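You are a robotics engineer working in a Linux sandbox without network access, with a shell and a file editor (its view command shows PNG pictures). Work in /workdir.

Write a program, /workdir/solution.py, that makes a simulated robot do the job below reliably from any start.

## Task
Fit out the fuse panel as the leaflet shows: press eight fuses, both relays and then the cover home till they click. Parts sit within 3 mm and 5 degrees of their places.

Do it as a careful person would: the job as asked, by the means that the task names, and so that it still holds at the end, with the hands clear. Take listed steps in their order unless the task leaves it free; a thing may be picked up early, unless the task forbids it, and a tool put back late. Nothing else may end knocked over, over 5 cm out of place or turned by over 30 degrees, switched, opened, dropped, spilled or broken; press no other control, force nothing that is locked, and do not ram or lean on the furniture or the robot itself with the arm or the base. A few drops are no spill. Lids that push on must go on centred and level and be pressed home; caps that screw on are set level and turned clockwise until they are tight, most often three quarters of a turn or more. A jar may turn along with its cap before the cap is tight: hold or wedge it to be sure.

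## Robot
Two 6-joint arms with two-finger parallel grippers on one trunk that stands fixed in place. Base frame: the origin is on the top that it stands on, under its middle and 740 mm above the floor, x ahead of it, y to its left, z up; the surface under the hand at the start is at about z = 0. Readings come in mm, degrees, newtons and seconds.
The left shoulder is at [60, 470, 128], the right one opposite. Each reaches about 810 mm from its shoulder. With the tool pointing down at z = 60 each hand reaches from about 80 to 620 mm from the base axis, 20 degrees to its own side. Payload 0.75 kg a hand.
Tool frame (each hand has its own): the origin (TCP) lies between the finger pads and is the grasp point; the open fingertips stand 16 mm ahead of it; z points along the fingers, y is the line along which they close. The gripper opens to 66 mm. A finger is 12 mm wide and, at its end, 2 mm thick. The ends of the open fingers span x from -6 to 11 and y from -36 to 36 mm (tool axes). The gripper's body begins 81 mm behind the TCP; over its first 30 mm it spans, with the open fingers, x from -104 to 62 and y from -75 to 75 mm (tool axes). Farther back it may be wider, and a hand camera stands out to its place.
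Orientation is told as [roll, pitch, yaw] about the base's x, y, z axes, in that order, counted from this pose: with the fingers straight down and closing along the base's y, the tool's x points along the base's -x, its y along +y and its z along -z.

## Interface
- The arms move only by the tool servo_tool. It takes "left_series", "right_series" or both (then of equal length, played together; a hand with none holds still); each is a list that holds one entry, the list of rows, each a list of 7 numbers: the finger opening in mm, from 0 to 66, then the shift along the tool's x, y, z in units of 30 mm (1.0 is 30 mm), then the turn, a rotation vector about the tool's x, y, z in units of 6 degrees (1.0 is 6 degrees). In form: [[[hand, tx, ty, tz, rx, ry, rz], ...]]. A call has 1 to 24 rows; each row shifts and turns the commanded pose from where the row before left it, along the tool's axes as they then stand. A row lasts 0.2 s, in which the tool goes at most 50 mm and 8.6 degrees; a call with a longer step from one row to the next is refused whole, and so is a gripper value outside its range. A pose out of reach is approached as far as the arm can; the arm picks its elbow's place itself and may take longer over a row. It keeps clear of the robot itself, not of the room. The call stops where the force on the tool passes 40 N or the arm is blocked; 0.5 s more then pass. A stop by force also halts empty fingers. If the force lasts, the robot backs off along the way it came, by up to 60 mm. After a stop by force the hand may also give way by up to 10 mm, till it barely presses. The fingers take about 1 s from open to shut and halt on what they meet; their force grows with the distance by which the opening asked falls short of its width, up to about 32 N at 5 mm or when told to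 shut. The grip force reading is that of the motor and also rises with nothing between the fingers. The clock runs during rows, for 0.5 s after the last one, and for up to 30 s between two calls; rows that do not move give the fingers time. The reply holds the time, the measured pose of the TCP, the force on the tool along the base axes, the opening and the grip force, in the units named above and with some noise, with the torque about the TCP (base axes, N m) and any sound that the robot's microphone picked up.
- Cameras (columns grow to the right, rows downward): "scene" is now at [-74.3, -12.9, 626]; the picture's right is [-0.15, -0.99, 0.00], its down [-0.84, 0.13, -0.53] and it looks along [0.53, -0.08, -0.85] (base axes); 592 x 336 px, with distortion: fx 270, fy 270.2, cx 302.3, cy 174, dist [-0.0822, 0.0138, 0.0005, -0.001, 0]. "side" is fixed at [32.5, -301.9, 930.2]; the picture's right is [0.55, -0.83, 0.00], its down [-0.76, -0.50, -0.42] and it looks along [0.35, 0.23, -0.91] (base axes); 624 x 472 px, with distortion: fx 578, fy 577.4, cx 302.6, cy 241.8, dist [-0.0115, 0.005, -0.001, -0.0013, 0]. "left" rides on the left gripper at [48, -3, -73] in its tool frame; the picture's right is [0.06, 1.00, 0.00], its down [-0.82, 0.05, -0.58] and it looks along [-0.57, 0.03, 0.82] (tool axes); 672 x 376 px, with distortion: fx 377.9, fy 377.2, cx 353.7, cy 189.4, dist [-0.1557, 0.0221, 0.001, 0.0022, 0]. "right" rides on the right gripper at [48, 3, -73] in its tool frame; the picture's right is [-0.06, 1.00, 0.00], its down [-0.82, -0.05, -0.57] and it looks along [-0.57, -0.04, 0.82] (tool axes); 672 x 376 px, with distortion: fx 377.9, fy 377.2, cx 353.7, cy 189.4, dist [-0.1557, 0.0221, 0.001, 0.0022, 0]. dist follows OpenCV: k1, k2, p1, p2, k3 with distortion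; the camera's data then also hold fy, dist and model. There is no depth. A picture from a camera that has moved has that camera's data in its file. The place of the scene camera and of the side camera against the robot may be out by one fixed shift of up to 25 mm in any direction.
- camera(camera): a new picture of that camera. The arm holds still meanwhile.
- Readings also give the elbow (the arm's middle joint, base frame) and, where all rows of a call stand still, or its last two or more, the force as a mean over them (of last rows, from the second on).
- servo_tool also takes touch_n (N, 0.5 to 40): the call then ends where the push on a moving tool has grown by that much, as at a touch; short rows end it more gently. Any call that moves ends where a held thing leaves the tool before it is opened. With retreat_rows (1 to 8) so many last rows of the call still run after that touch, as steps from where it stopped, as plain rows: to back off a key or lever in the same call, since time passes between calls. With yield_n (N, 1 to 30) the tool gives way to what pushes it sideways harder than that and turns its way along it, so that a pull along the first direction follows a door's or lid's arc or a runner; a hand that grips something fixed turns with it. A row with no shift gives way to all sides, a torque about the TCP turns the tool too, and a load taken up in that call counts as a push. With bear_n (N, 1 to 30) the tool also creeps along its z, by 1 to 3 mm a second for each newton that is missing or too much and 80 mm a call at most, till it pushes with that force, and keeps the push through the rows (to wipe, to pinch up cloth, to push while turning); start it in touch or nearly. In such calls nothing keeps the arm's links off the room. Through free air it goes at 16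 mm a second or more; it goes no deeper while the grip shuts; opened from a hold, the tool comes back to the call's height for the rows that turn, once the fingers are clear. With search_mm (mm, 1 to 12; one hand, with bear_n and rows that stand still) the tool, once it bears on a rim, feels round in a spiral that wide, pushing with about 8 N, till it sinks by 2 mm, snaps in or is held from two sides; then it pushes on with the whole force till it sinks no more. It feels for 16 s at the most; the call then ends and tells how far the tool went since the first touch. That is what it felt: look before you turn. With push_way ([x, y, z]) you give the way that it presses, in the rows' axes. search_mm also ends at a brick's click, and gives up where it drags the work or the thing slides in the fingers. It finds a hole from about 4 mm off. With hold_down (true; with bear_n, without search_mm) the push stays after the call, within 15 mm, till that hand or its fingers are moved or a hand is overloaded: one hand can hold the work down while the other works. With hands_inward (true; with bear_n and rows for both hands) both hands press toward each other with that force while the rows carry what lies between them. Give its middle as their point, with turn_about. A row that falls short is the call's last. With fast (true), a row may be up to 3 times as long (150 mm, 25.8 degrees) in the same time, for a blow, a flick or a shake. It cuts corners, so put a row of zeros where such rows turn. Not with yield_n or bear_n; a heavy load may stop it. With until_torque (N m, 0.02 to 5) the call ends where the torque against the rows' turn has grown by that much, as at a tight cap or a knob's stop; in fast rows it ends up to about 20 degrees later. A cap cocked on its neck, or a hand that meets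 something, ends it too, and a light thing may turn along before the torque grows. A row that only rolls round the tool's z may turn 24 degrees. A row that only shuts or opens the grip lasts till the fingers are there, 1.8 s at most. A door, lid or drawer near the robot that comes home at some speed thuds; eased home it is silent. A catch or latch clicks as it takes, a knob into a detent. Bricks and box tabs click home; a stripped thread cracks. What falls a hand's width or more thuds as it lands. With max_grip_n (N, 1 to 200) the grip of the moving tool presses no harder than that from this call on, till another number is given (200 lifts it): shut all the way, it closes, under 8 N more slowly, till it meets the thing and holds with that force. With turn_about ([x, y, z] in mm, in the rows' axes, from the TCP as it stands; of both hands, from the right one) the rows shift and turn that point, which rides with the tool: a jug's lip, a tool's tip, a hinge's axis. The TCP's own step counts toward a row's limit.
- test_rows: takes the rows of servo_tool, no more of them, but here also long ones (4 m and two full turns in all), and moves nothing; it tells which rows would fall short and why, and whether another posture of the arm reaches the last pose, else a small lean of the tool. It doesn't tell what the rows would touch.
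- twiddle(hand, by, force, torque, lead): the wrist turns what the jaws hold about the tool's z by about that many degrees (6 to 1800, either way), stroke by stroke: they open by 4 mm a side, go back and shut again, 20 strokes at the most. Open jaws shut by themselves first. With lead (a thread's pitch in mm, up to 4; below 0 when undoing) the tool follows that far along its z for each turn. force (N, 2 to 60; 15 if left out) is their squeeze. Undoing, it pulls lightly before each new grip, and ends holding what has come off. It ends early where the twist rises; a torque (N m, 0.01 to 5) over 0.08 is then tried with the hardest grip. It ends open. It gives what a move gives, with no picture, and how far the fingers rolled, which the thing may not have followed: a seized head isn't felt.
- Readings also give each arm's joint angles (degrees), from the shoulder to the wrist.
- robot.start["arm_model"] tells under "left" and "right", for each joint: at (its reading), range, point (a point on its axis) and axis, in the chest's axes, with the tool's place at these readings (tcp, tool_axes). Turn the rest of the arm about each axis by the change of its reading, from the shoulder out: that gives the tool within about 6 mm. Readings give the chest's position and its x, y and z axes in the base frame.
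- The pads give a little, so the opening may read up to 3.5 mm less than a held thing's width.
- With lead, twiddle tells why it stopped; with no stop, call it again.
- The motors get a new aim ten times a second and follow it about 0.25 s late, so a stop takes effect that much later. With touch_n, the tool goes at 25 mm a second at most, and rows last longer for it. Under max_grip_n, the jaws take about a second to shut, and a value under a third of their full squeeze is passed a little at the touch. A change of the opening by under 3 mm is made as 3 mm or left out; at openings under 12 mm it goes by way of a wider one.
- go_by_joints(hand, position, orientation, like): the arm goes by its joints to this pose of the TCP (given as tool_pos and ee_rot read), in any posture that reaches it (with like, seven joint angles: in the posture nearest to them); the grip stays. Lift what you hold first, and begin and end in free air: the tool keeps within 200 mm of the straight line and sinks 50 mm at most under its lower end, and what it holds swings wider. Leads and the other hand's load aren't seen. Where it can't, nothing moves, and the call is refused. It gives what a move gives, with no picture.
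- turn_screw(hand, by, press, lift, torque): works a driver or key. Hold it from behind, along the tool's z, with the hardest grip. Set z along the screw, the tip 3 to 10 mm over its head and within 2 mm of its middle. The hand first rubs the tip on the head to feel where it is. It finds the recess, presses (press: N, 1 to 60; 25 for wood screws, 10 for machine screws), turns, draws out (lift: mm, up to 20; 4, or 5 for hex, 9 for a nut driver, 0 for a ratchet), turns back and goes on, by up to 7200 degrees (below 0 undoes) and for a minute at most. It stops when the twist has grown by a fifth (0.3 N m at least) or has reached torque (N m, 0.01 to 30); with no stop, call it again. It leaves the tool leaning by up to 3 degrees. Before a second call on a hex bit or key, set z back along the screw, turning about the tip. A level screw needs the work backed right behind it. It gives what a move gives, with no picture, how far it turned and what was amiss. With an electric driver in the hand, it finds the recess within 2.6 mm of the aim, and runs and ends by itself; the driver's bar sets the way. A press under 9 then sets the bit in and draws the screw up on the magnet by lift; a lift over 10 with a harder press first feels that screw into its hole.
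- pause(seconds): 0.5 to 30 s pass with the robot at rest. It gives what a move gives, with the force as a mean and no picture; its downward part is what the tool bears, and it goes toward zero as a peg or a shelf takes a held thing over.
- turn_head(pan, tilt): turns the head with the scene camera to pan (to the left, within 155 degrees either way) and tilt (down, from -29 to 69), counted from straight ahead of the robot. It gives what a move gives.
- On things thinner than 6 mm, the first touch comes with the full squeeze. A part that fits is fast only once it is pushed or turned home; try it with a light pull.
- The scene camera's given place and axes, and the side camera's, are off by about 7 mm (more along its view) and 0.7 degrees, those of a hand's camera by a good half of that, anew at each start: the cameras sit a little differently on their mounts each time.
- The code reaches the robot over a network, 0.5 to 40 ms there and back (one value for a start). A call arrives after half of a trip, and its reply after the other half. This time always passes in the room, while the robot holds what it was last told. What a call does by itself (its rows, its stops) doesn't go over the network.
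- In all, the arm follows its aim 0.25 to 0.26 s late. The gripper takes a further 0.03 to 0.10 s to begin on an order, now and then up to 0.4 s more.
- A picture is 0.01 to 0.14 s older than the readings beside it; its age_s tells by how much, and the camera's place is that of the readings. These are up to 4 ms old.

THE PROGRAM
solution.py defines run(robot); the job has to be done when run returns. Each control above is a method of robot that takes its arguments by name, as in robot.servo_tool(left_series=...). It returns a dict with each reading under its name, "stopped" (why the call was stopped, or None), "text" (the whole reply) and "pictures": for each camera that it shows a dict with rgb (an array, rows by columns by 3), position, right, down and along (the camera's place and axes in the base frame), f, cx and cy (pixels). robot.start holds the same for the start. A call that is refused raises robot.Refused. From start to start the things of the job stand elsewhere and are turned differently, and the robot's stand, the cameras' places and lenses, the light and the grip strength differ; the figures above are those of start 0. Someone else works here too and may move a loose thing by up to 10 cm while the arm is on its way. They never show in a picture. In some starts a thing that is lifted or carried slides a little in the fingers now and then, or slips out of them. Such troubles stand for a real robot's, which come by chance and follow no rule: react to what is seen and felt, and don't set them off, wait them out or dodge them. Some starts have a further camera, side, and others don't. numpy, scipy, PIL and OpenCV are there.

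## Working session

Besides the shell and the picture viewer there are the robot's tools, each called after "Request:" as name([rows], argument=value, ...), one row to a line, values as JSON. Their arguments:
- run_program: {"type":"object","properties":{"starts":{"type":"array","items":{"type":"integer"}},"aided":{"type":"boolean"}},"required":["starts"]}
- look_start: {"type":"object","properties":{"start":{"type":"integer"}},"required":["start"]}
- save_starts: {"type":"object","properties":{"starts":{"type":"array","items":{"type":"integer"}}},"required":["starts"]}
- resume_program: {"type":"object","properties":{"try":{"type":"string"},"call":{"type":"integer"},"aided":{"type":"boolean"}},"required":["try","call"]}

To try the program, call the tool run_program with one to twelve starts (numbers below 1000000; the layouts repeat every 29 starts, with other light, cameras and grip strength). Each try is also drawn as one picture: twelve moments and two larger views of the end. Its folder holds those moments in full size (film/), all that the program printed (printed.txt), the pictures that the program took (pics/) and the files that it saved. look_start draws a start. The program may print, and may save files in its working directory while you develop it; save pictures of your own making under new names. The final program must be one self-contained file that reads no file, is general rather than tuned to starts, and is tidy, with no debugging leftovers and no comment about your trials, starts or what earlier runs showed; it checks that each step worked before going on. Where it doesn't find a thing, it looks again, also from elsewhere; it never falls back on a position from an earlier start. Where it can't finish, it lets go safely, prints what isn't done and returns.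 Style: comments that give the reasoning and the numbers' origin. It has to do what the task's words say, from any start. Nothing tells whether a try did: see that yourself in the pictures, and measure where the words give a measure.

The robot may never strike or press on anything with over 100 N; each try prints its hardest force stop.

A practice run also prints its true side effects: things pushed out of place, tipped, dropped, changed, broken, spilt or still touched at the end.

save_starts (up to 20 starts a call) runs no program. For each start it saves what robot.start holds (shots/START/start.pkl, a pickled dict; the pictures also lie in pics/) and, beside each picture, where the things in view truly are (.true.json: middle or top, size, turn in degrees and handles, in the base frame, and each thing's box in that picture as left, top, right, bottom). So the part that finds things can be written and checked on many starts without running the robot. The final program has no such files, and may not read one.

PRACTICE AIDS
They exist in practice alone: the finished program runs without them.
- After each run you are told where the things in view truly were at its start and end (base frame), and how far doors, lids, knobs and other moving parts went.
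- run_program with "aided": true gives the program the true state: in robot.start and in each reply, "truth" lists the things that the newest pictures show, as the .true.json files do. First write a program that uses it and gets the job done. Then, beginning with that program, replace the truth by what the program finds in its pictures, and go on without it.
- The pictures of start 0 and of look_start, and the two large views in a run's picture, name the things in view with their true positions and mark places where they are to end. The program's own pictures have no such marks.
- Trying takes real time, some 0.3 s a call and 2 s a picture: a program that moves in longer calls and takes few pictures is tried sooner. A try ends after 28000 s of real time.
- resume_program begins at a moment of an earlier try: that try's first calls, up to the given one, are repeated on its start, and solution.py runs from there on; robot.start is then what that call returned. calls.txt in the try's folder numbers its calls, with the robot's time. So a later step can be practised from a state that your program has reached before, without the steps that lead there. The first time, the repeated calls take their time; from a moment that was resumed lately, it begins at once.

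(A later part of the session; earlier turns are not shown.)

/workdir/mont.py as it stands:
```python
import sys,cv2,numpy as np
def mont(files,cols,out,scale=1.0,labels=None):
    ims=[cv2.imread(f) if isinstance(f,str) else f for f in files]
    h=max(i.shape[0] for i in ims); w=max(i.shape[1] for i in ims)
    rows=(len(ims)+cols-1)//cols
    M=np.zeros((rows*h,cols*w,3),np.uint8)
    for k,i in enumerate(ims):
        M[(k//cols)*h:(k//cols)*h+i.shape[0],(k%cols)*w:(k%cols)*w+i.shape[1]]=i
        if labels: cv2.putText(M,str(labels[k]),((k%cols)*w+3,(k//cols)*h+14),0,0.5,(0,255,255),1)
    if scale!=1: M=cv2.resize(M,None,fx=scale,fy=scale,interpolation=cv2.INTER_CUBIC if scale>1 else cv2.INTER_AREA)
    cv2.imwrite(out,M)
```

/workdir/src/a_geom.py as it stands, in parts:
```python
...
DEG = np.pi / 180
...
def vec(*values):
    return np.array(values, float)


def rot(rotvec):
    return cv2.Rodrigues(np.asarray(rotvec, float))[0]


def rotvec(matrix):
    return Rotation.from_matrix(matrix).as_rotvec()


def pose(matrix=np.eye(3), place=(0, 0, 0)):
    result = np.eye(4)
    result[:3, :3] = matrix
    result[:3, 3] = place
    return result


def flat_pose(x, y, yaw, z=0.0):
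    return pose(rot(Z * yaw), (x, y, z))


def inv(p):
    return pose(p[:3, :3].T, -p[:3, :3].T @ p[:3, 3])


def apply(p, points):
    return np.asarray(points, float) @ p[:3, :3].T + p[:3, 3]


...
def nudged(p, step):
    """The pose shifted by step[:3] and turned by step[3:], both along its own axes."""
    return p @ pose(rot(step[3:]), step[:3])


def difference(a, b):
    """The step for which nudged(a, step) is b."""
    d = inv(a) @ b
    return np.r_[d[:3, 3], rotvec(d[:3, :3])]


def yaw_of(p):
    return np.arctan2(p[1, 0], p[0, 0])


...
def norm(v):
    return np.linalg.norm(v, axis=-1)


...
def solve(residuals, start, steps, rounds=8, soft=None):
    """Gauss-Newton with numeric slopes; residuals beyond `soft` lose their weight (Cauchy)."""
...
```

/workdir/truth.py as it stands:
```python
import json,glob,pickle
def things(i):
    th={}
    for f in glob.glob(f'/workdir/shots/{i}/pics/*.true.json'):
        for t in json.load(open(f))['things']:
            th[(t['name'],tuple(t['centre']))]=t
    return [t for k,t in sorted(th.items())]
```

View /workdir/v/a.png

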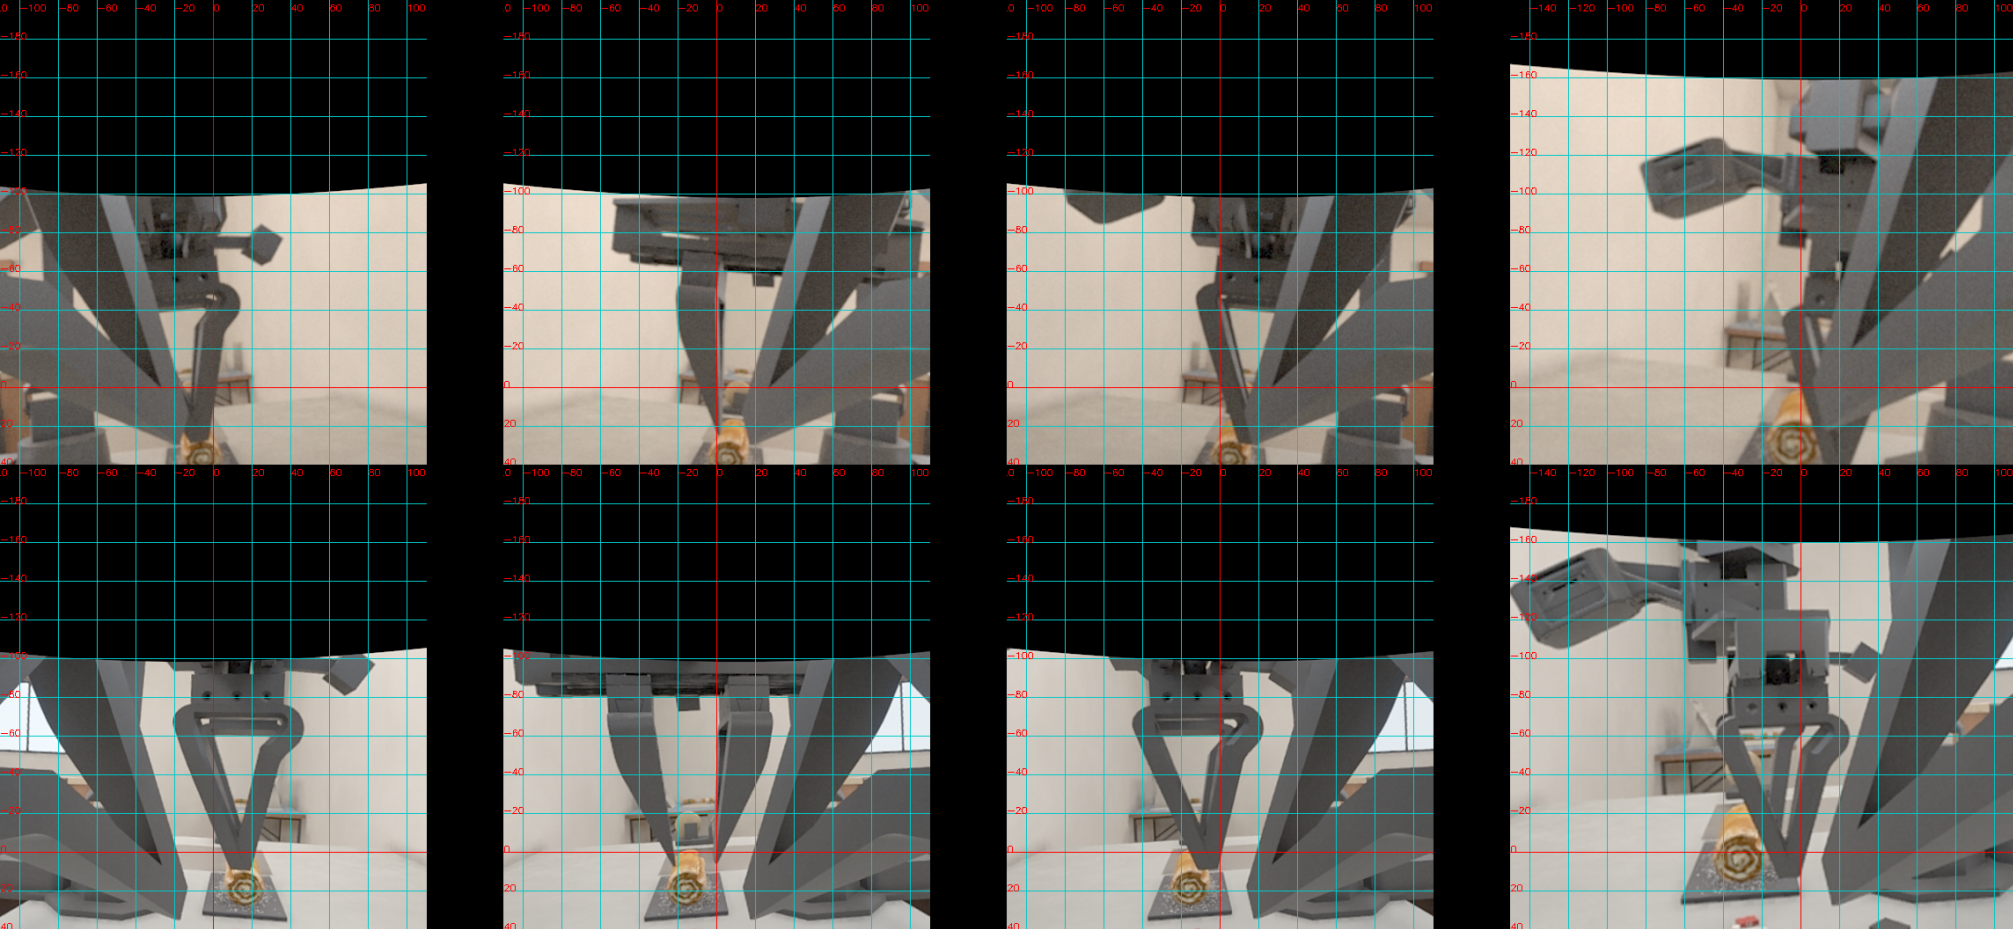

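```bash
cd /workdir && git init -q 2>/dev/null; mkdir -p old && mv src/b_arm.py src/d_chain.py && cat > src/b_view.py <<'E'


# ---------------------------------------------------------------- pictures

class View:
    """A picture, its lens, and the camera's pose: `given` by the robot, `pose` as best known."""

    def __init__(self, picture):
        self.rgb = picture["rgb"].astype(np.float32)
        self.focal = vec(picture["f"], picture["fy"])
        self.middle = vec(picture["cx"], picture["cy"])
        self.dist = np.array(picture["dist"], float)
        axes = np.column_stack([picture[key] for key in ("right", "down", "along")])
        self.given = self.pose = pose(rot(rotvec(axes)), picture["position"])
        self.clear = np.ones(self.rgb.shape[:2], np.float32)  # 0 where the fingers hide the scene

    def project(self, points, camera=None):
        local = apply(inv(self.pose if camera is None else camera), points)
        depth = np.maximum(local[..., 2], 1e-3)
        x, y = local[..., 0] / depth, local[..., 1] / depth
        r2 = np.minimum(x * x + y * y, 2.5)  # beyond the picture's corners the lens model folds back
        k1, k2, p1, p2, k3 = self.dist
        radial = 1 + r2 * (k1 + r2 * (k2 + r2 * k3))
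        bent = np.stack([x * radial + 2 * p1 * x * y + p2 * (r2 + 2 * x * x),
                         y * radial + 2 * p2 * x * y + p1 * (r2 + 2 * y * y)], -1)
        return np.clip(bent * self.focal + self.middle, -9999, 9999)

    def rays(self, pixels):
        """Lines of sight in the camera's axes, of depth 1."""
        bent = (np.asarray(pixels, float) - self.middle) / self.focal
        flat = cv2.undistortPointsIter(bent.reshape(-1, 1, 2), np.eye(3), self.dist, None, None,
                                       (cv2.TERM_CRITERIA_COUNT, 30, 0))[:, 0]
        return np.c_[flat, np.ones(len(flat))].reshape(bent.shape[:-1] + (3,))

    def hit(self, pixels, height):
        rays = self.rays(pixels) @ self.pose[:3, :3].T
        return self.pose[:3, 3] + rays * ((height - self.pose[2, 3]) / rays[..., 2:])

    def sample(self, image, points):
        """An image of this view's size, read at a grid of points in the room; 0 outside the picture."""
        return read_at(image, self.project(points))


def read_at(image, pixels):
    return cv2.remap(image, pixels.astype(np.float32), None, cv2.INTER_LINEAR)


def grid(x_span, y_span, step, height):
    """Points of a level plane: rows go along x, columns along y."""
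    x, y = np.meshgrid(np.arange(x_span[0], x_span[1] + step / 2, step),
                       np.arange(y_span[0], y_span[1] + step / 2, step), indexing="ij")
    return np.stack([x, y, np.full(x.shape, float(height))], -1)


def within(points, centre, half):
    return (np.abs(points[..., :len(half)] - centre) <= half).all(-1)
E
cat > src/c_panel.py <<'E'


# ---------------------------------------------------------------- the panel
# The panel is screwed down, so it serves as the frame of the room: the origin is on the table
# under its middle, x points away from the robot, y to the left. All sizes were measured in
# rectified pictures.

PLATE_TOP = 40.0
PLATE, TIER, BOARD = vec(51, 94), vec(57, 100), vec(72, 118)  # half sizes of its three steps
FAR, NEAR = 30.0, -17.0  # x of the two rows of sockets

# The leaflet's steps 2 to 4 in its order: the part and the middle of its socket.
SOCKETS = [("green", FAR, -27), ("orange", FAR, 6), ("blue", FAR, 39), ("red", FAR, 72),
           ("blue", NEAR, -27), ("red", NEAR, 6), ("yellow", NEAR, 39), ("brown", NEAR, 72),
           ("relay", FAR, -68), ("relay", NEAR, -68)]

# The white words by the sockets are sharp landmarks: x and y of the ink's centroid, y of the
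# word's middle, and its length. All are 7 mm high, and each pair of rows is one label.
WORDS = np.array([
    (21.22, 72.67, 72.4, 17.8), (12.89, 72.37, 72.4, 13.0),  # PUMP 10 A
    (21.02, 39.52, 39.4, 21.1), (12.92, 39.55, 39.5, 13.0),  # FRIDGE 15 A
    (20.97, 6.34, 6.3, 17.3), (12.79, 6.43, 6.4, 9.6),  # HOOD 5 A
    (20.87, -26.89, -26.8, 16.5), (12.84, -26.62, -26.8, 13.8),  # SLIDE 30 A
    (16.65, -67.72, -68.0, 17.9), (8.19, -67.41, -68.0, 18.6),  # PUMP RELAY
    (-26.21, 71.98, 72.3, 21.3), (-34.50, 71.96, 72.4, 14.5),  # LIGHTS 7.5 A
    (-25.90, 39.56, 39.3, 14.5), (-34.52, 39.95, 39.6, 13.9),  # STEP 20 A
    (-26.20, 6.19, 6.4, 10.9), (-34.45, 6.29, 6.3, 13.1),  # FAN 10 A
    (-26.15, -26.76, -26.7, 22.5), (-34.45, -26.76, -26.8, 13.0),  # HEATER 15 A
    (-30.44, -67.79, -68.0, 14.5), (-38.74, -67.36, -68.0, 18.6)])  # STEP RELAY


def match_panel(view, x_span, y_span, yaws, scales=(1.0,)):
    """Lay the picture flat and slide a drawing of the dark plate with its labels over it.

    Returns the correlation, the panel's pose and the scale at which it fits best.
    """
    step = 2.0
    stencil = grid((-80, 80), (-124, 124), step, PLATE_TOP)
    area = grid(np.add(x_span, (-80, 80)), np.add(y_span, (-124, 124)), step, PLATE_TOP)
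    seen = view.sample(view.clear, area) > 0.99
    if not seen.any():
        return 0.0, np.eye(4), 1.0
    light = np.log(view.sample(cv2.GaussianBlur(view.rgb.mean(2), (0, 0), 1), area) + 8)
    light[~seen] = np.mean(np.percentile(light[seen], (10, 80)))
    best = 0.0, np.eye(4), 1.0
    for yaw in yaws:
        for scale in scales:
            local = stencil @ rot(Z * yaw) / scale
            drawing = 1 - within(local, 0, PLATE + 3).astype(np.float32)
            for x, _, y, length in WORDS:
                drawing[within(local, (x, y), (4, length / 2))] = 0.9
            scores = cv2.matchTemplate(light, cv2.GaussianBlur(drawing, (0, 0), 1), cv2.TM_CCOEFF_NORMED)
            row, column = np.unravel_index(scores.argmax(), scores.shape)
            if scores.max() > best[0]:
                best = scores.max(), flat_pose(x_span[0] + row * step, y_span[0] + column * step, yaw), scale
    return best


def sight_words(view, rough):
    """Centroids of the words (if rough: of whole labels) that are in full view: (points, pixels)."""
    white = view.rgb.min(2)  # coloured fuses are dark in their weakest channel
    points, pixels = [], []
    for words in WORDS.reshape(-1, 2 if rough else 1, 4):
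        x, y = np.average(words[:, :2], axis=0, weights=words[:, 3])
        half = vec(np.ptp(words[:, 0]) / 2 + 3.5, words[:, 3].max() / 2)
        middle = vec(words[:, 0].mean(), words[0, 2])
        reach = half + (vec(6, 5) if rough else vec(0.6, 2))  # lines are 1.2 apart, labels over 10
        window = grid(*np.c_[middle - reach, middle + reach], 0.25, PLATE_TOP)
        if view.sample(view.clear, window)[within(window, middle, half + 0.5)].min() < 0.99:
            continue
        patch = view.sample(white, window) * (view.sample(view.clear, window) > 0.99)
        ground, peak = np.percentile(patch[patch > 0], (15, 97))
        ink = np.clip((patch - ground) / (peak - ground + 1) - 0.2, 0, 0.6)
        inked = window[ink > 0.25][:, :2]
        # A word that is partly hidden, or has something bright beside it, has the wrong size.
        if peak < 1.6 * ground or not len(inked) or np.abs(np.ptp(inked, axis=0) - 2 * half).max() > (4 if rough else 1.3):
            continue
        points.append((x, y, PLATE_TOP))
        pixels.append(view.project(np.average(window.reshape(-1, 3), axis=0, weights=ink.ravel())))
    return np.reshape(points, (-1, 3)), np.reshape(pixels, (-1, 2))


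def fit_camera(view, doubt, passes):
    """Correct view.pose by the words, given its doubt (mm, radians). Returns how many words agree."""
    before, spread = view.pose, np.repeat(doubt, 3)
    for rough in passes:
        points, pixels = sight_words(view, rough)
        if not len(points):
            return 0
        noise = 1.5 if rough else 0.3  # pixels

        def residuals(step):
            return np.r_[(view.project(points, nudged(before, step)) - pixels).ravel() / noise, step / spread]

        start = solve(residuals, difference(before, view.pose), np.repeat((0.05, 2e-4), 3), 2)
        view.pose = nudged(before, solve(residuals, start, np.repeat((0.05, 2e-4), 3), soft=2))
    return int((norm(view.project(points) - pixels) < 1.2).sum())


def lock_on(view):
    """Find the camera's pose from the panel when it may be off by several cm and degrees."""
    _, seen, scale = match_panel(view, (-70, 70), (-70, 70), np.arange(-9, 10, 3) * DEG, (0.92, 0.96, 1, 1.04, 1.08))
    view.pose = inv(seen) @ view.pose
    view.pose[:3, 3] = (view.pose[:3, 3] - Z * PLATE_TOP) / scale + Z * PLATE_TOP
    return fit_camera(view, (30, 6 * DEG), (True, True, True, False, False))
E
cat > dev.py <<'E'
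import glob,pickle,time,json,sys
for _f in sorted(glob.glob('/workdir/src/[a-v]_*.py')): exec(compile(open(_f).read(),_f,'exec'))
from mont import mont
np.set_printoptions(precision=2,suppress=True,linewidth=200)
def start(i): return pickle.load(open(f'/workdir/shots/{i}/start.pkl','rb'))
def bgr(v,g=1.0): return (255*(np.clip(v.rgb[...,::-1],0,255)/255)**g).astype(np.uint8).copy()
E
cat > t.py <<'E'
from dev import *
from truth import things
P={}
for i in range(32):
    v=View(start(i)['pictures']['scene']); t=time.time()
    s,p,_=match_panel(v,(150,550),(-350,350),np.arange(-30,31,3)*DEG)
    h=[t['centre'][1]+200 for t in things(i) if t['name']=='fuse holder']
    P[i]=p; print(i,'%.2f'%s,p[:2,3],round(yaw_of(p)/DEG),h,'%.2f'%(time.time()-t),end=' | ' if i%2==0 else '\n')
cams,read,meta,idx=pickle.load(open('v/cams.pkl','rb'))
k=0
for st in (1,2,4):
    log=pickle.load(open(f'runs/004_start{st}/log.pkl','rb'))
    print(type(log),len(log),log[0].keys() if isinstance(log[0],dict) else [type(a) for a in log[0]]); break
print(meta[:5],len(cams),idx)
E
python t.py
```

```text
0 0.63 [322.  -6.] 0 [-10.0] 0.21 | 1 0.60 [320. -70.] 0 [-60.0] 0.20
2 0.63 [304. -44.] 0 [-60.0] 0.20 | 3 0.63 [314. -22.] 3 [-10.0] 0.20
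4 0.60 [308. -68.] 0 [-60.0] 0.20 | 5 0.66 [318. -60.] 0 [] 0.21
6 0.66 [306. -12.] 0 [-10.0] 0.20 | 7 0.67 [ 314. -110.] 0 [-110.0] 0.21
8 0.60 [324. -70.] 0 [-60.0] 0.26 | 9 0.64 [312. -60.] 0 [-60.0] 0.21
10 0.62 [316. -62.] 0 [-60.0] 0.21 | 11 0.64 [ 306. -122.] 0 [-110.0] 0.21
12 0.67 [314. -78.] 0 [-60.0] 0.21 | 13 0.58 [ 304. -154.] 0 [-160.0] 0.21
14 0.61 [316. -54.] 0 [] 0.20 | 15 0.64 [320. -76.] 3 [-60.0] 0.20
16 0.64 [326. -46.] 0 [-60.0] 0.20 | 17 0.54 [326. -62.] 0 [-60.0] 0.21
18 0.56 [318. -70.] 0 [-60.0] 0.21 | 19 0.62 [332. -64.] 0 [-60.0] 0.20
20 0.63 [322. -42.] 0 [-60.0] 0.20 | 21 0.68 [308. -54.] 0 [-60.0] 0.21
22 0.67 [326. -70.] 3 [-60.0] 0.21 | 23 0.67 [310. -60.] 0 [-60.0] 0.21
24 0.62 [314. -70.] 0 [] 0.20 | 25 0.58 [ 340. -112.] 0 [] 0.20
26 0.68 [300. -56.] 0 [-60.0] 0.20 | 27 0.57 [ 360. -112.] 0 [-141.0] 0.21
28 0.66 [306. -54.] 0 [-60.0] 0.20 | 29 0.64 [324.  -6.] 0 [-10.0] 0.22
30 0.63 [316. -58.] 0 [-60.0] 0.21 | 31 0.59 [328. -70.] 0 [-60.0] 0.21
<class 'list'> 215 dict_keys(['kind', 'h', 'p', 'R', 'tag', 'r', 'n', 'hold'])
[(1, 0, {'stopped': None, 'text': "time_s: 7.3\nleft_tool_pos: [332.0, 300.1, 258.2]\nleft_ee_rot: [-0.5, 0.3, 0.2]\nleft_force: [3.8, -2.5, 0.9]\nleft_mean force: [4.58, -3.68, 1.26]\nleft_wrist_torque: [-0.01, -0.24, -0.02]\nleft_finger_gap: 66.0\nleft_grip_force: 0.0\nleft_joint angles: [31.6, -7.2, 0.0, 92.5, 0.6, 94.7, 31.8]\nleft_elbow: [78.2, 459.1, 433.1]\nright_tool_pos: [329.9, -61.1, 152.4]\nright_ee_rot: [-1.2, 35.3, -0.7]\nright_force: [-8.1, -9.2, -3.0]\nright_mean force: [-11.45, -11.86, -3.46]\nright_wrist_torque: [0.0, -0.17, -0.09]\nright_finger_gap: 66.0\nright_grip_force: 0.0\nright_joint angles: [46.9, 49.3, 0.0, 33.5, 28.5, 120.2, 56.7]\nright_elbow: [241.9, -275.8, 277.8]\nright joints allow a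 turn about the tool's z of: [110.0, -230.0]\nchest position: [-0.0, -0.1, 128.1]\nchest axes: [[1.0, 0.0, 0.0], [0.0, 1.0, 0.0], [0.0, 0.0, 1.0]]\nhead pan, tilt: [-20.1, 58.2]", 'time_s': 7.3, 'left_tool_pos': [332.0, 300.1, 258.2], 'left_ee_rot': [-0.5, 0.3, 0.2], 'left_force': [3.8, -2.5, 0.9], 'left_wrist_torque': [-0.01, -0.24, -0.02], 'left_finger_gap': 66.0, 'left_grip_force': 0.0, 'left_joint angles': [31.6, -7.2, 0.0, 92.5, 0.6, 94.7, 31.8], 'left_elbow': [78.2, 459.1, 433.1], 'right_tool_pos': [329.9, -61.1, 152.4], 'right_ee_rot': [-1.2, 35.3, -0.7], 'right_force': [-8.1, -9.2, -3.0], 'right_wrist_torque': [0.0, -0.17, -0.09], 'right_finger_gap': 66.0, 'right_grip_force': 0.0, 'right_joint angles': [46.9, 49.3, 0.0, 33.5, 28.5, 120.2, 56.7], 'right_elbow': [241.9, -275.8, 277.8], 'chest position': [-0.0, -0.1, 128.1], 'chest axes': [[1.0, 0.0, 0.0], [0.0, 1.0, 0.0], [0.0, 0.0, 1.0]], 'head pan, tilt': [-20.1, 58.2], "left joints allow a turn about the tool's z of": [200.0, -140.0], "right joints allow a turn about the tool's z of": [110.0, -230.0], 'left_mean force': [4.58, -3.68, 1.26], 'right_mean force': [-11.45, -11.86, -3.46]}), (1, 1, {'stopped': None, 'text': "time_s: 8.7\nleft_tool_pos: [331.9, 300.2, 258.2]\nleft_ee_rot: [-0.5, 0.3, 0.2]\nleft_force: [4.8, -3.1, 0.9]\nleft_mean force: [4.09, -3.06, 1.12]\nleft_wrist_torque: [-0.04, -0.2, 0.02]\nleft_finger_gap: 66.0\nleft_grip_force: 0.0\nleft_joint angles: [31.6, -7.2, 0.0, 92.5, 0.6, 94.7, 31.8]\nleft_elbow: [78.2, 459.1, 433.1]\nright_tool_pos: [348.8, -60.7, 113.0]\nright_ee_rot: [-1.1, 35.6, -0.8]\nright_force: [-11.7, -11.9, -2.0]\nright_mean force: [-12.04, -11.93, -2.22]\nright_wrist_torque: [0.1, -0.03, -0.06]\nright_finger_gap: 66.0\nright_grip_force: 0.1\nright_joint angles: [45.5, 54.4, 0.0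, 31.7, 27.5, 118.2, 53.8]\nright_elbow: [255.2, -271.0, 254.1]\nright joints allow a turn about the tool's z of: [120.0, -220.0]\nchest position: [-0.0, -0.1, 128.1]\nchest axes: [[1.0, 0.0, 0.0], [0.0, 1.0, 0.0], [0.0, 0.0, 1.0]]\nhead pan, tilt: [-20.1, 58.2]", 'time_s': 8.7, 'left_tool_pos': [331.9, 300.2, 258.2], 'left_ee_rot': [-0.5, 0.3, 0.2], 'left_force': [4.8, -3.1, 0.9], 'left_wrist_torque': [-0.04, -0.2, 0.02], 'left_finger_gap': 66.0, 'left_grip_force': 0.0, 'left_joint angles': [31.6, -7.2, 0.0, 92.5, 0.6, 94.7, 31.8], 'left_elbow': [78.2, 459.1, 433.1], 'right_tool_pos': [348.8, -60.7, 113.0], 'right_ee_rot': [-1.1, 35.6, -0.8], 'right_force': [-11.7, -11.9, -2.0], 'right_wrist_torque': [0.1, -0.03, -0.06], 'right_finger_gap': 66.0, 'right_grip_force': 0.1, 'right_joint angles': [45.5, 54.4, 0.0, 31.7, 27.5, 118.2, 53.8], 'right_elbow': [255.2, -271.0, 254.1], 'chest position': [-0.0, -0.1, 128.1], 'chest axes': [[1.0, 0.0, 0.0], [0.0, 1.0, 0.0], [0.0, 0.0, 1.0]], 'head pan, tilt': [-20.1, 58.2], "left joints allow a turn about the tool's z of": [200.0, -140.0], "right joints allow a turn about the tool's z of": [120.0, -220.0], 'left_mean force': [4.09, -3.06, 1.12], 'right_mean force': [-12.04, -11.93, -2.22]}), (1, 2, {'stopped': None, 'text': "time_s: 9.7\nleft_tool_pos: [331.8, 300.2, 258.2]\nleft_ee_rot: [-0.5, 0.3, 0.2]\nleft_force: [3.2, -2.0, 1.5]\nleft_wrist_torque: [-0.05, -0.19, 0.04]\nleft_finger_gap: 66.0\nleft_grip_force: 0.1\nleft_joint angles: [31.6, -7.2, 0.0, 92.5, 0.6, 94.7, 31.8]\nleft_elbow: [78.2, 459.1, 433.1]\nright_tool_pos: [349.5, -41.1, 105.9]\nright_ee_rot: [-0.2, 34.7, -0.3]\nright_force: [-0.1, -0.4, 1.9]\nright_wrist_torque: [0.11, -0.19, -0.1]\nright_finger_gap: 66.0\nright_grip_force: 0.0\nright_joint angles: [46.8, 64.0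, 0.0, 13.7, 29.9, 123.9, 59.1]\nright_elbow: [263.1, -254.0, 205.9]\nright hand out of reach, approached as far as the arm can: row 2 (row 2: joint 5 at its end (1 is at the shoulder); short by 24.0 mm and 0.0 degrees)\nright joints allow a turn about the tool's z of: [110.0, -230.0]\nchest position: [-0.0, -0.1, 128.1]\nchest axes: [[1.0, 0.0, 0.0], [0.0, 1.0, 0.0], [0.0, 0.0, 1.0]]\nhead pan, tilt: [-20.1, 58.2]", 'time_s': 9.7, 'left_tool_pos': [331.8, 300.2, 258.2], 'left_ee_rot': [-0.5, 0.3, 0.2], 'left_force': [3.2, -2.0, 1.5], 'left_wrist_torque': [-0.05, -0.19, 0.04], 'left_finger_gap': 66.0, 'left_grip_force': 0.1, 'left_joint angles': [31.6, -7.2, 0.0, 92.5, 0.6, 94.7, 31.8], 'left_elbow': [78.2, 459.1, 433.1], 'right_tool_pos': [349.5, -41.1, 105.9], 'right_ee_rot': [-0.2, 34.7, -0.3], 'right_force': [-0.1, -0.4, 1.9], 'right_wrist_torque': [0.11, -0.19, -0.1], 'right_finger_gap': 66.0, 'right_grip_force': 0.0, 'right_joint angles': [46.8, 64.0, 0.0, 13.7, 29.9, 123.9, 59.1], 'right_elbow': [263.1, -254.0, 205.9], 'chest position': [-0.0, -0.1, 128.1], 'chest axes': [[1.0, 0.0, 0.0], [0.0, 1.0, 0.0], [0.0, 0.0, 1.0]], 'head pan, tilt': [-20.1, 58.2], "left joints allow a turn about the tool's z of": [200.0, -140.0], "right joints allow a turn about the tool's z of": [110.0, -230.0], 'left_mean force': [4.09, -3.06, 1.12], 'right_mean force': [-12.04, -11.93, -2.22], 'right hand out of reach, approached as far as the arm can': 'row 2 (row 2: joint 5 at its end (1 is at the shoulder); short by 24.0 mm and 0.0 degrees)'}), (1, 3, {'stopped': None, 'text': "time_s: 11.4\nleft_tool_pos: [331.7, 300.3, 258.2]\nleft_ee_rot: [-0.5, 0.3, 0.2]\nleft_force: [3.0, -2.3, 0.4]\nleft_mean force: [3.78, -2.49, 0.89]\nleft_wrist_torque: [0.0, -0.13, 0.02]\nleft_finger_gap: 66.0\nleft_grip_force: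 0.2\nleft_joint angles: [31.6, -7.3, 0.0, 92.5, 0.6, 94.7, 31.8]\nleft_elbow: [78.2, 459.1, 433.1]\nright_tool_pos: [344.8, -125.1, 90.2]\nright_ee_rot: [-2.7, 37.2, -1.7]\nright_force: [1.7, 1.3, -4.3]\nright_mean force: [6.54, 5.82, -2.24]\nright_wrist_torque: [-0.07, 0.23, 0.07]\nright_finger_gap: 66.0\nright_grip_force: 0.1\nright_joint angles: [40.8, 41.4, 0.0, 60.9, 23.1, 107.2, 42.6]\nright_elbow: [244.0, -311.0, 314.1]\nright joints allow a turn about the tool's z of: [130.0, -210.0]\nchest position: [-0.0, -0.1, 128.1]\nchest axes: [[1.0, 0.0, 0.0], [0.0, 1.0, 0.0], [0.0, 0.0, 1.0]]\nhead pan, tilt: [-20.1, 58.2]", 'time_s': 11.4, 'left_tool_pos': [331.7, 300.3, 258.2], 'left_ee_rot': [-0.5, 0.3, 0.2], 'left_force': [3.0, -2.3, 0.4], 'left_wrist_torque': [0.0, -0.13, 0.02], 'left_finger_gap': 66.0, 'left_grip_force': 0.2, 'left_joint angles': [31.6, -7.3, 0.0, 92.5, 0.6, 94.7, 31.8], 'left_elbow': [78.2, 459.1, 433.1], 'right_tool_pos': [344.8, -125.1, 90.2], 'right_ee_rot': [-2.7, 37.2, -1.7], 'right_force': [1.7, 1.3, -4.3], 'right_wrist_torque': [-0.07, 0.23, 0.07], 'right_finger_gap': 66.0, 'right_grip_force': 0.1, 'right_joint angles': [40.8, 41.4, 0.0, 60.9, 23.1, 107.2, 42.6], 'right_elbow': [244.0, -311.0, 314.1], 'chest position': [-0.0, -0.1, 128.1], 'chest axes': [[1.0, 0.0, 0.0], [0.0, 1.0, 0.0], [0.0, 0.0, 1.0]], 'head pan, tilt': [-20.1, 58.2], "left joints allow a turn about the tool's z of": [200.0, -140.0], "right joints allow a turn about the tool's z of": [130.0, -210.0], 'left_mean force': [3.78, -2.49, 0.89], 'right_mean force': [6.54, 5.82, -2.24], 'right hand out of reach, approached as far as the arm can': 'row 2 (row 2: joint 5 at its end (1 is at the shoulder); short by 24.0 mm and 0.0 degrees)'}), (1, 4, {'stopped': None, 'text': "time_s: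 12.8\nleft_tool_pos: [331.6, 300.4, 258.3]\nleft_ee_rot: [-0.5, 0.3, 0.2]\nleft_force: [3.5, -2.0, 0.2]\nleft_mean force: [3.89, -2.64, 0.66]\nleft_wrist_torque: [-0.05, -0.17, -0.03]\nleft_finger_gap: 66.0\nleft_grip_force: 0.1\nleft_joint angles: [31.6, -7.3, 0.0, 92.5, 0.7, 94.8, 31.8]\nleft_elbow: [78.2, 459.1, 433.1]\nright_tool_pos: [379.8, -83.9, 88.0]\nright_ee_rot: [-1.4, 40.3, -1.1]\nright_force: [7.6, 6.1, -0.4]\nright_mean force: [-0.77, -0.7, 0.04]\nright_wrist_torque: [-0.21, 0.11, 0.07]\nright_finger_gap: 66.0\nright_grip_force: 0.0\nright_joint angles: [40.9, 63.8, 0.0, 19.9, 30.6, 125.3, 52.9]\nright_elbow: [283.0, -276.9, 207.1]\nright joints allow a turn about the tool's z of: [120.0, -220.0]\nchest position: [-0.0, -0.1, 128.1]\nchest axes: [[1.0, 0.0, 0.0], [0.0, 1.0, 0.0], [0.0, 0.0, 1.0]]\nhead pan, tilt: [-20.1, 58.2]", 'time_s': 12.8, 'left_tool_pos': [331.6, 300.4, 258.3], 'left_ee_rot': [-0.5, 0.3, 0.2], 'left_force': [3.5, -2.0, 0.2], 'left_wrist_torque': [-0.05, -0.17, -0.03], 'left_finger_gap': 66.0, 'left_grip_force': 0.1, 'left_joint angles': [31.6, -7.3, 0.0, 92.5, 0.7, 94.8, 31.8], 'left_elbow': [78.2, 459.1, 433.1], 'right_tool_pos': [379.8, -83.9, 88.0], 'right_ee_rot': [-1.4, 40.3, -1.1], 'right_force': [7.6, 6.1, -0.4], 'right_wrist_torque': [-0.21, 0.11, 0.07], 'right_finger_gap': 66.0, 'right_grip_force': 0.0, 'right_joint angles': [40.9, 63.8, 0.0, 19.9, 30.6, 125.3, 52.9], 'right_elbow': [283.0, -276.9, 207.1], 'chest position': [-0.0, -0.1, 128.1], 'chest axes': [[1.0, 0.0, 0.0], [0.0, 1.0, 0.0], [0.0, 0.0, 1.0]], 'head pan, tilt': [-20.1, 58.2], "left joints allow a turn about the tool's z of": [200.0, -140.0], "right joints allow a turn about the tool's z of": [120.0, -220.0], 'left_mean force': [3.89, -2.64, 0.66], 'right_mean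 force': [-0.77, -0.7, 0.04], 'right hand out of reach, approached as far as the arm can': 'row 2 (row 2: joint 5 at its end (1 is at the shoulder); short by 24.0 mm and 0.0 degrees)'})] 96 [0, 1, 2, 3, 4, 6, 7, 9, 10, 11, 12, 13, 14, 15, 16, 17, 18, 19, 32, 45, 47, 64, 65, 66, 68, 70, 71, 73, 77, 78, 79, 80, 81, 82, 83]
```

```bash
cd /workdir && cat > t.py <<'E'
from dev import *
ims=[]
for i in (0,2,25,27):
    v=View(start(i)['pictures']['scene'])
    a=grid((150,550),(-300,200),1,40)
    im=v.sample(v.rgb,a)[...,::-1].astype(np.uint8).copy()
    for x in range(150,551,50): cv2.line(im,(0,x-150),(8,x-150),(0,0,255)); cv2.putText(im,str(x),(10,x-146),0,0.4,(0,0,255))
    ims.append(im)
mont(ims,4,'v/a.png')
E
python t.py
```

```text
(no output)
```

View /workdir/v/a.png

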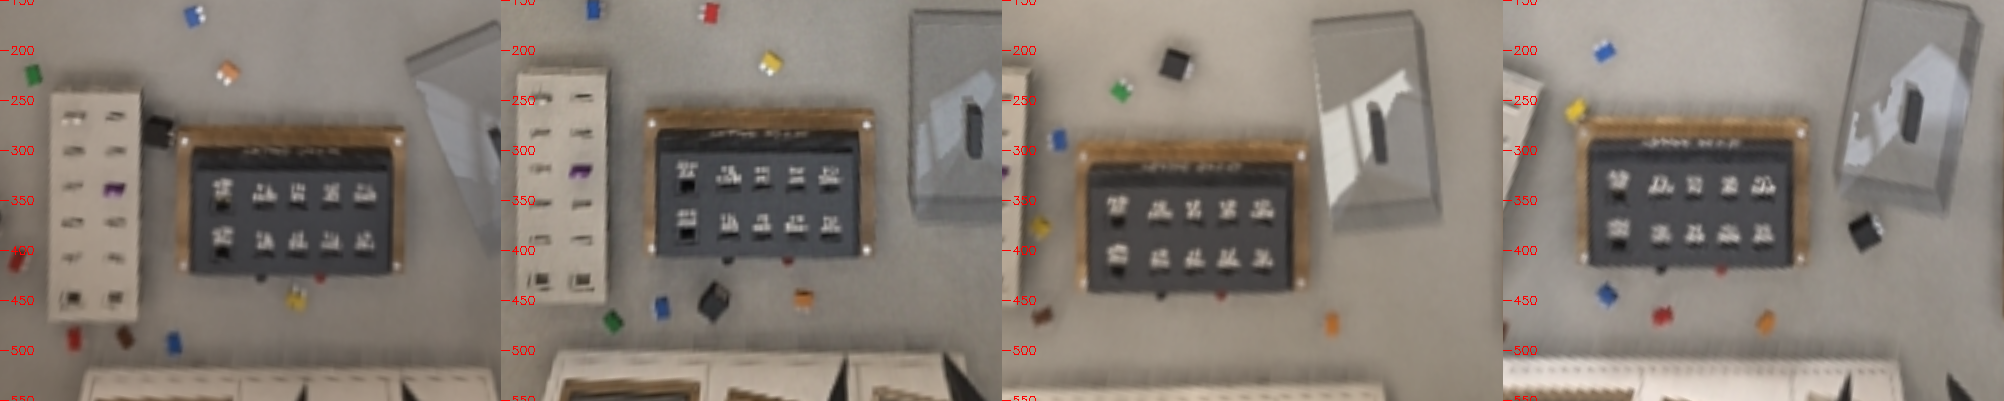

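```bash
cd /workdir && python - <<'E'
s=open('src/c_panel.py').read()
a=s.index('def match_panel'); b=s.index('def sight_words')
s=s[:a]+'''def match_panel(view, x_span, y_span, yaws, scales=(1.0,)):
    """Lay the picture flat and slide a drawing of the ten labels over its small bright spots.

    Returns the correlation, the panel's pose and the scale at which it fits best.
    """
    step, half = 2.0, vec(56, 100)
    stencil = grid(*np.c_[-half, half], step, PLATE_TOP)
    area = grid(x_span + half[0] * vec(-1, 1), y_span + half[1] * vec(-1, 1), step, PLATE_TOP)
    light = view.sample(cv2.GaussianBlur(view.rgb.min(2), (0, 0), 0.8), area) + 8
    ground = cv2.morphologyEx(light, cv2.MORPH_OPEN, np.ones((11, 11)))  # 22 mm: higher than a label
    ink = np.clip(np.log(light / ground), 0, 0.7) * (view.sample(view.clear, area) > 0.99)
    best = 0.0, np.eye(4), 1.0
    for yaw in yaws:
        for scale in scales:
            local = stencil @ rot(Z * yaw) / scale
            drawing = np.any([within(local, (x, y), (4, length / 2)) for x, _, y, length in WORDS], axis=0)
            scores = cv2.matchTemplate(ink, cv2.GaussianBlur(np.float32(drawing), (0, 0), 1), cv2.TM_CCOEFF_NORMED)
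            row, column = np.unravel_index(scores.argmax(), scores.shape)
            if scores.max() > best[0]:
                best = scores.max(), flat_pose(x_span[0] + row * step, y_span[0] + column * step, yaw), scale
    return best


'''+s[b:]
open('src/c_panel.py','w').write(s)
E
cat > t.py <<'E'
from dev import *
from truth import things
P={}
for i in range(32):
    v=View(start(i)['pictures']['scene']); t=time.time()
    s,p,_=match_panel(v,(150,550),(-350,350),np.arange(-30,31,3)*DEG)
    h=[t['centre'][1]+200 for t in things(i) if t['name']=='fuse holder']
    P[i]=p; print(i,'%.2f'%s,p[:2,3],round(yaw_of(p)/DEG),h,end=' | ' if i%4<3 else '\n')
pickle.dump(P,open('v/panels.pkl','wb'))
cams,read,meta,idx=pickle.load(open('v/cams.pkl','rb'))
def fm(v):
    m=np.ones(v.rgb.shape[:2],np.float32)
    cv2.fillPoly(m,[np.array([[0,180],[220,105],[235,150],[165,376],[0,376]]),np.array([[672,160],[490,90],[482,140],[570,376],[672,376]])],0)
    v.clear=cv2.erode(m,np.ones((21,21),np.uint8))
k=0
for st in (1,2,4):
    log=[l for l in pickle.load(open(f'runs/004_start{st}/log.pkl','rb')) if l['kind']=='pic']
    for n,l in enumerate(log):
        v=View([x for x in l.values() if isinstance(x,dict) and 'rgb' in x][0]); fm(v); v.pose=inv(P[st])@v.given
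        T=pose(cams[k].R,cams[k].p-[0.15,0.25,0.1]); k+=1
        if n>=20: continue
        e0=norm(v.pose[:3,3]-T[:3,3]); t=time.time(); m=lock_on(v)
        d=difference(T,v.pose)
        print('%d/%d n=%d e0=%.0f e=%.1f/%.2f %.1fs'%(st,n,m,e0,norm(d[:3]),norm(d[3:])/DEG,time.time()-t),end=' | ' if n%5<4 else '\n')
E
python t.py
```

```text
0 0.92 [372.  -8.] 0 [-10.0] | 1 0.94 [368. -72.] 0 [-60.0] | 2 0.89 [356. -46.] 0 [-60.0] | 3 0.86 [364. -20.] 0 [-10.0]
4 0.91 [358. -70.] 0 [-60.0] | 5 0.91 [368. -62.] 0 [] | 6 0.90 [356. -10.] 0 [-10.0] | 7 0.92 [ 362. -112.] 0 [-110.0]
8 0.93 [374. -70.] 0 [-60.0] | 9 0.94 [360. -62.] 0 [-60.0] | 10 0.92 [366. -66.] 0 [-60.0] | 11 0.87 [ 356. -126.] 0 [-110.0]
12 0.92 [366. -80.] 0 [-60.0] | 13 0.92 [ 354. -160.] 0 [-160.0] | 14 0.86 [368. -54.] 0 [] | 15 0.87 [372. -74.] 0 [-60.0]
16 0.87 [376. -48.] 0 [-60.0] | 17 0.89 [376. -64.] 0 [-60.0] | 18 0.90 [368. -74.] 0 [-60.0] | 19 0.86 [384. -66.] 0 [-60.0]
20 0.87 [372. -44.] 0 [-60.0] | 21 0.92 [358. -56.] 0 [-60.0] | 22 0.89 [378. -70.] 0 [-60.0] | 23 0.86 [360. -60.] 0 [-60.0]
24 0.90 [366. -70.] 0 [] | 25 0.92 [ 390. -114.] 0 [] | 26 0.94 [348. -58.] 0 [-60.0] | 27 0.92 [ 366. -114.] 0 [-141.0]
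28 0.91 [356. -58.] 0 [-60.0] | 29 0.91 [374. -10.] 0 [-10.0] | 30 0.85 [368. -58.] 0 [-60.0] | 31 0.84 [378. -74.] 0 [-60.0]
1/0 n=13 e0=11 e=2.7/0.74 0.3s | 1/1 n=0 e0=11 e=60.5/3.01 0.2s | 1/2 n=2 e0=12 e=52.0/2.97 0.3s | 1/3 n=2 e0=11 e=54.7/11.35 0.3s | 1/4 n=0 e0=12 e=88.0/3.48 0.2s
1/5 n=6 e0=11 e=0.4/0.20 0.3s | 1/6 n=9 e0=11 e=0.4/0.13 0.3s | 1/7 n=0 e0=13 e=21.1/3.18 0.2s | 1/8 n=4 e0=10 e=9.5/5.12 0.3s | 1/9 n=10 e0=9 e=0.8/0.22 0.3s
1/10 n=2 e0=8 e=59.4/1.91 0.3s | 1/11 n=14 e0=8 e=0.7/0.22 0.3s | 1/12 n=9 e0=6 e=0.5/0.19 0.3s | 1/13 n=15 e0=8 e=0.6/0.21 0.3s | 1/14 n=12 e0=14 e=1.0/0.36 0.3s
1/15 n=8 e0=14 e=1.3/0.40 0.3s | 1/16 n=9 e0=9 e=0.2/0.04 0.3s | 1/17 n=15 e0=15 e=1.0/0.30 0.3s | 1/18 n=11 e0=21 e=0.6/0.16 0.3s | 1/19 n=1 e0=10 e=55.3/2.50 0.3s
2/0 n=14 e0=24 e=0.7/0.20 0.3s | 2/1 n=1 e0=18 e=71.9/0.45 0.3s | 2/2 n=0 e0=18 e=64.6/2.79 0.3s | 2/3 n=8 e0=15 e=18.2/2.78 0.3s | 2/4 n=0 e0=20 e=77.0/0.37 0.2s
2/5 n=3 e0=17 e=21.7/9.41 0.3s | 2/6 n=8 e0=21 e=16.1/2.67 0.3s | 2/7 n=0 e0=20 e=90.4/7.23 0.2s | 2/8 n=0 e0=17 e=43.1/0.37 0.2s | 2/9 n=12 e0=22 e=19.8/2.45 0.3s
2/10 n=3 e0=20 e=36.2/4.02 0.3s | 2/11 n=12 e0=21 e=21.1/2.27 0.3s | 2/12 n=2 e0=29 e=31.7/0.49 0.3s | 2/13 n=16 e0=23 e=0.6/0.22 0.3s | 2/14 n=15 e0=37 e=18.5/2.18 0.3s
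2/15 n=10 e0=21 e=0.2/0.06 0.3s | 2/16 n=12 e0=22 e=19.9/2.43 0.3s | 2/17 n=14 e0=18 e=18.6/2.41 0.3s | 2/18 n=13 e0=42 e=32.0/2.39 0.3s | 2/19 n=3 e0=21 e=43.8/8.29 0.3s
4/0 n=14 e0=14 e=2.4/0.64 0.3s | 4/1 n=0 e0=14 e=62.3/3.12 0.2s | 4/2 n=2 e0=14 e=49.3/2.25 0.3s | 4/3 n=2 e0=15 e=65.5/3.36 0.3s | 4/4 n=0 e0=13 e=91.7/4.01 0.2s
4/5 n=6 e0=14 e=0.9/0.44 0.3s | 4/6 n=0 e0=13 e=17.3/2.46 0.2s | 4/7 n=0 e0=13 e=50.0/3.63 0.2s | 4/8 n=1 e0=14 e=65.3/3.74 0.3s | 4/9 n=2 e0=16 e=70.8/11.39 0.3s
4/10 n=13 e0=5 e=12.7/4.93 0.3s | 4/11 n=13 e0=6 e=10.7/4.92 0.3s | 4/12 n=3 e0=4 e=76.0/12.82 0.3s | 4/13 n=16 e0=16 e=0.5/0.16 0.3s | 4/14 n=12 e0=15 e=2.7/0.97 0.3s
4/15 n=9 e0=14 e=0.2/0.07 0.3s | 4/16 n=14 e0=16 e=0.4/0.06 0.3s | 4/17 n=14 e0=14 e=0.9/0.26 0.3s | 4/18 n=12 e0=12 e=0.4/0.14 0.3s | 4/19 n=13 e0=15 e=0.6/0.16 0.3s
```

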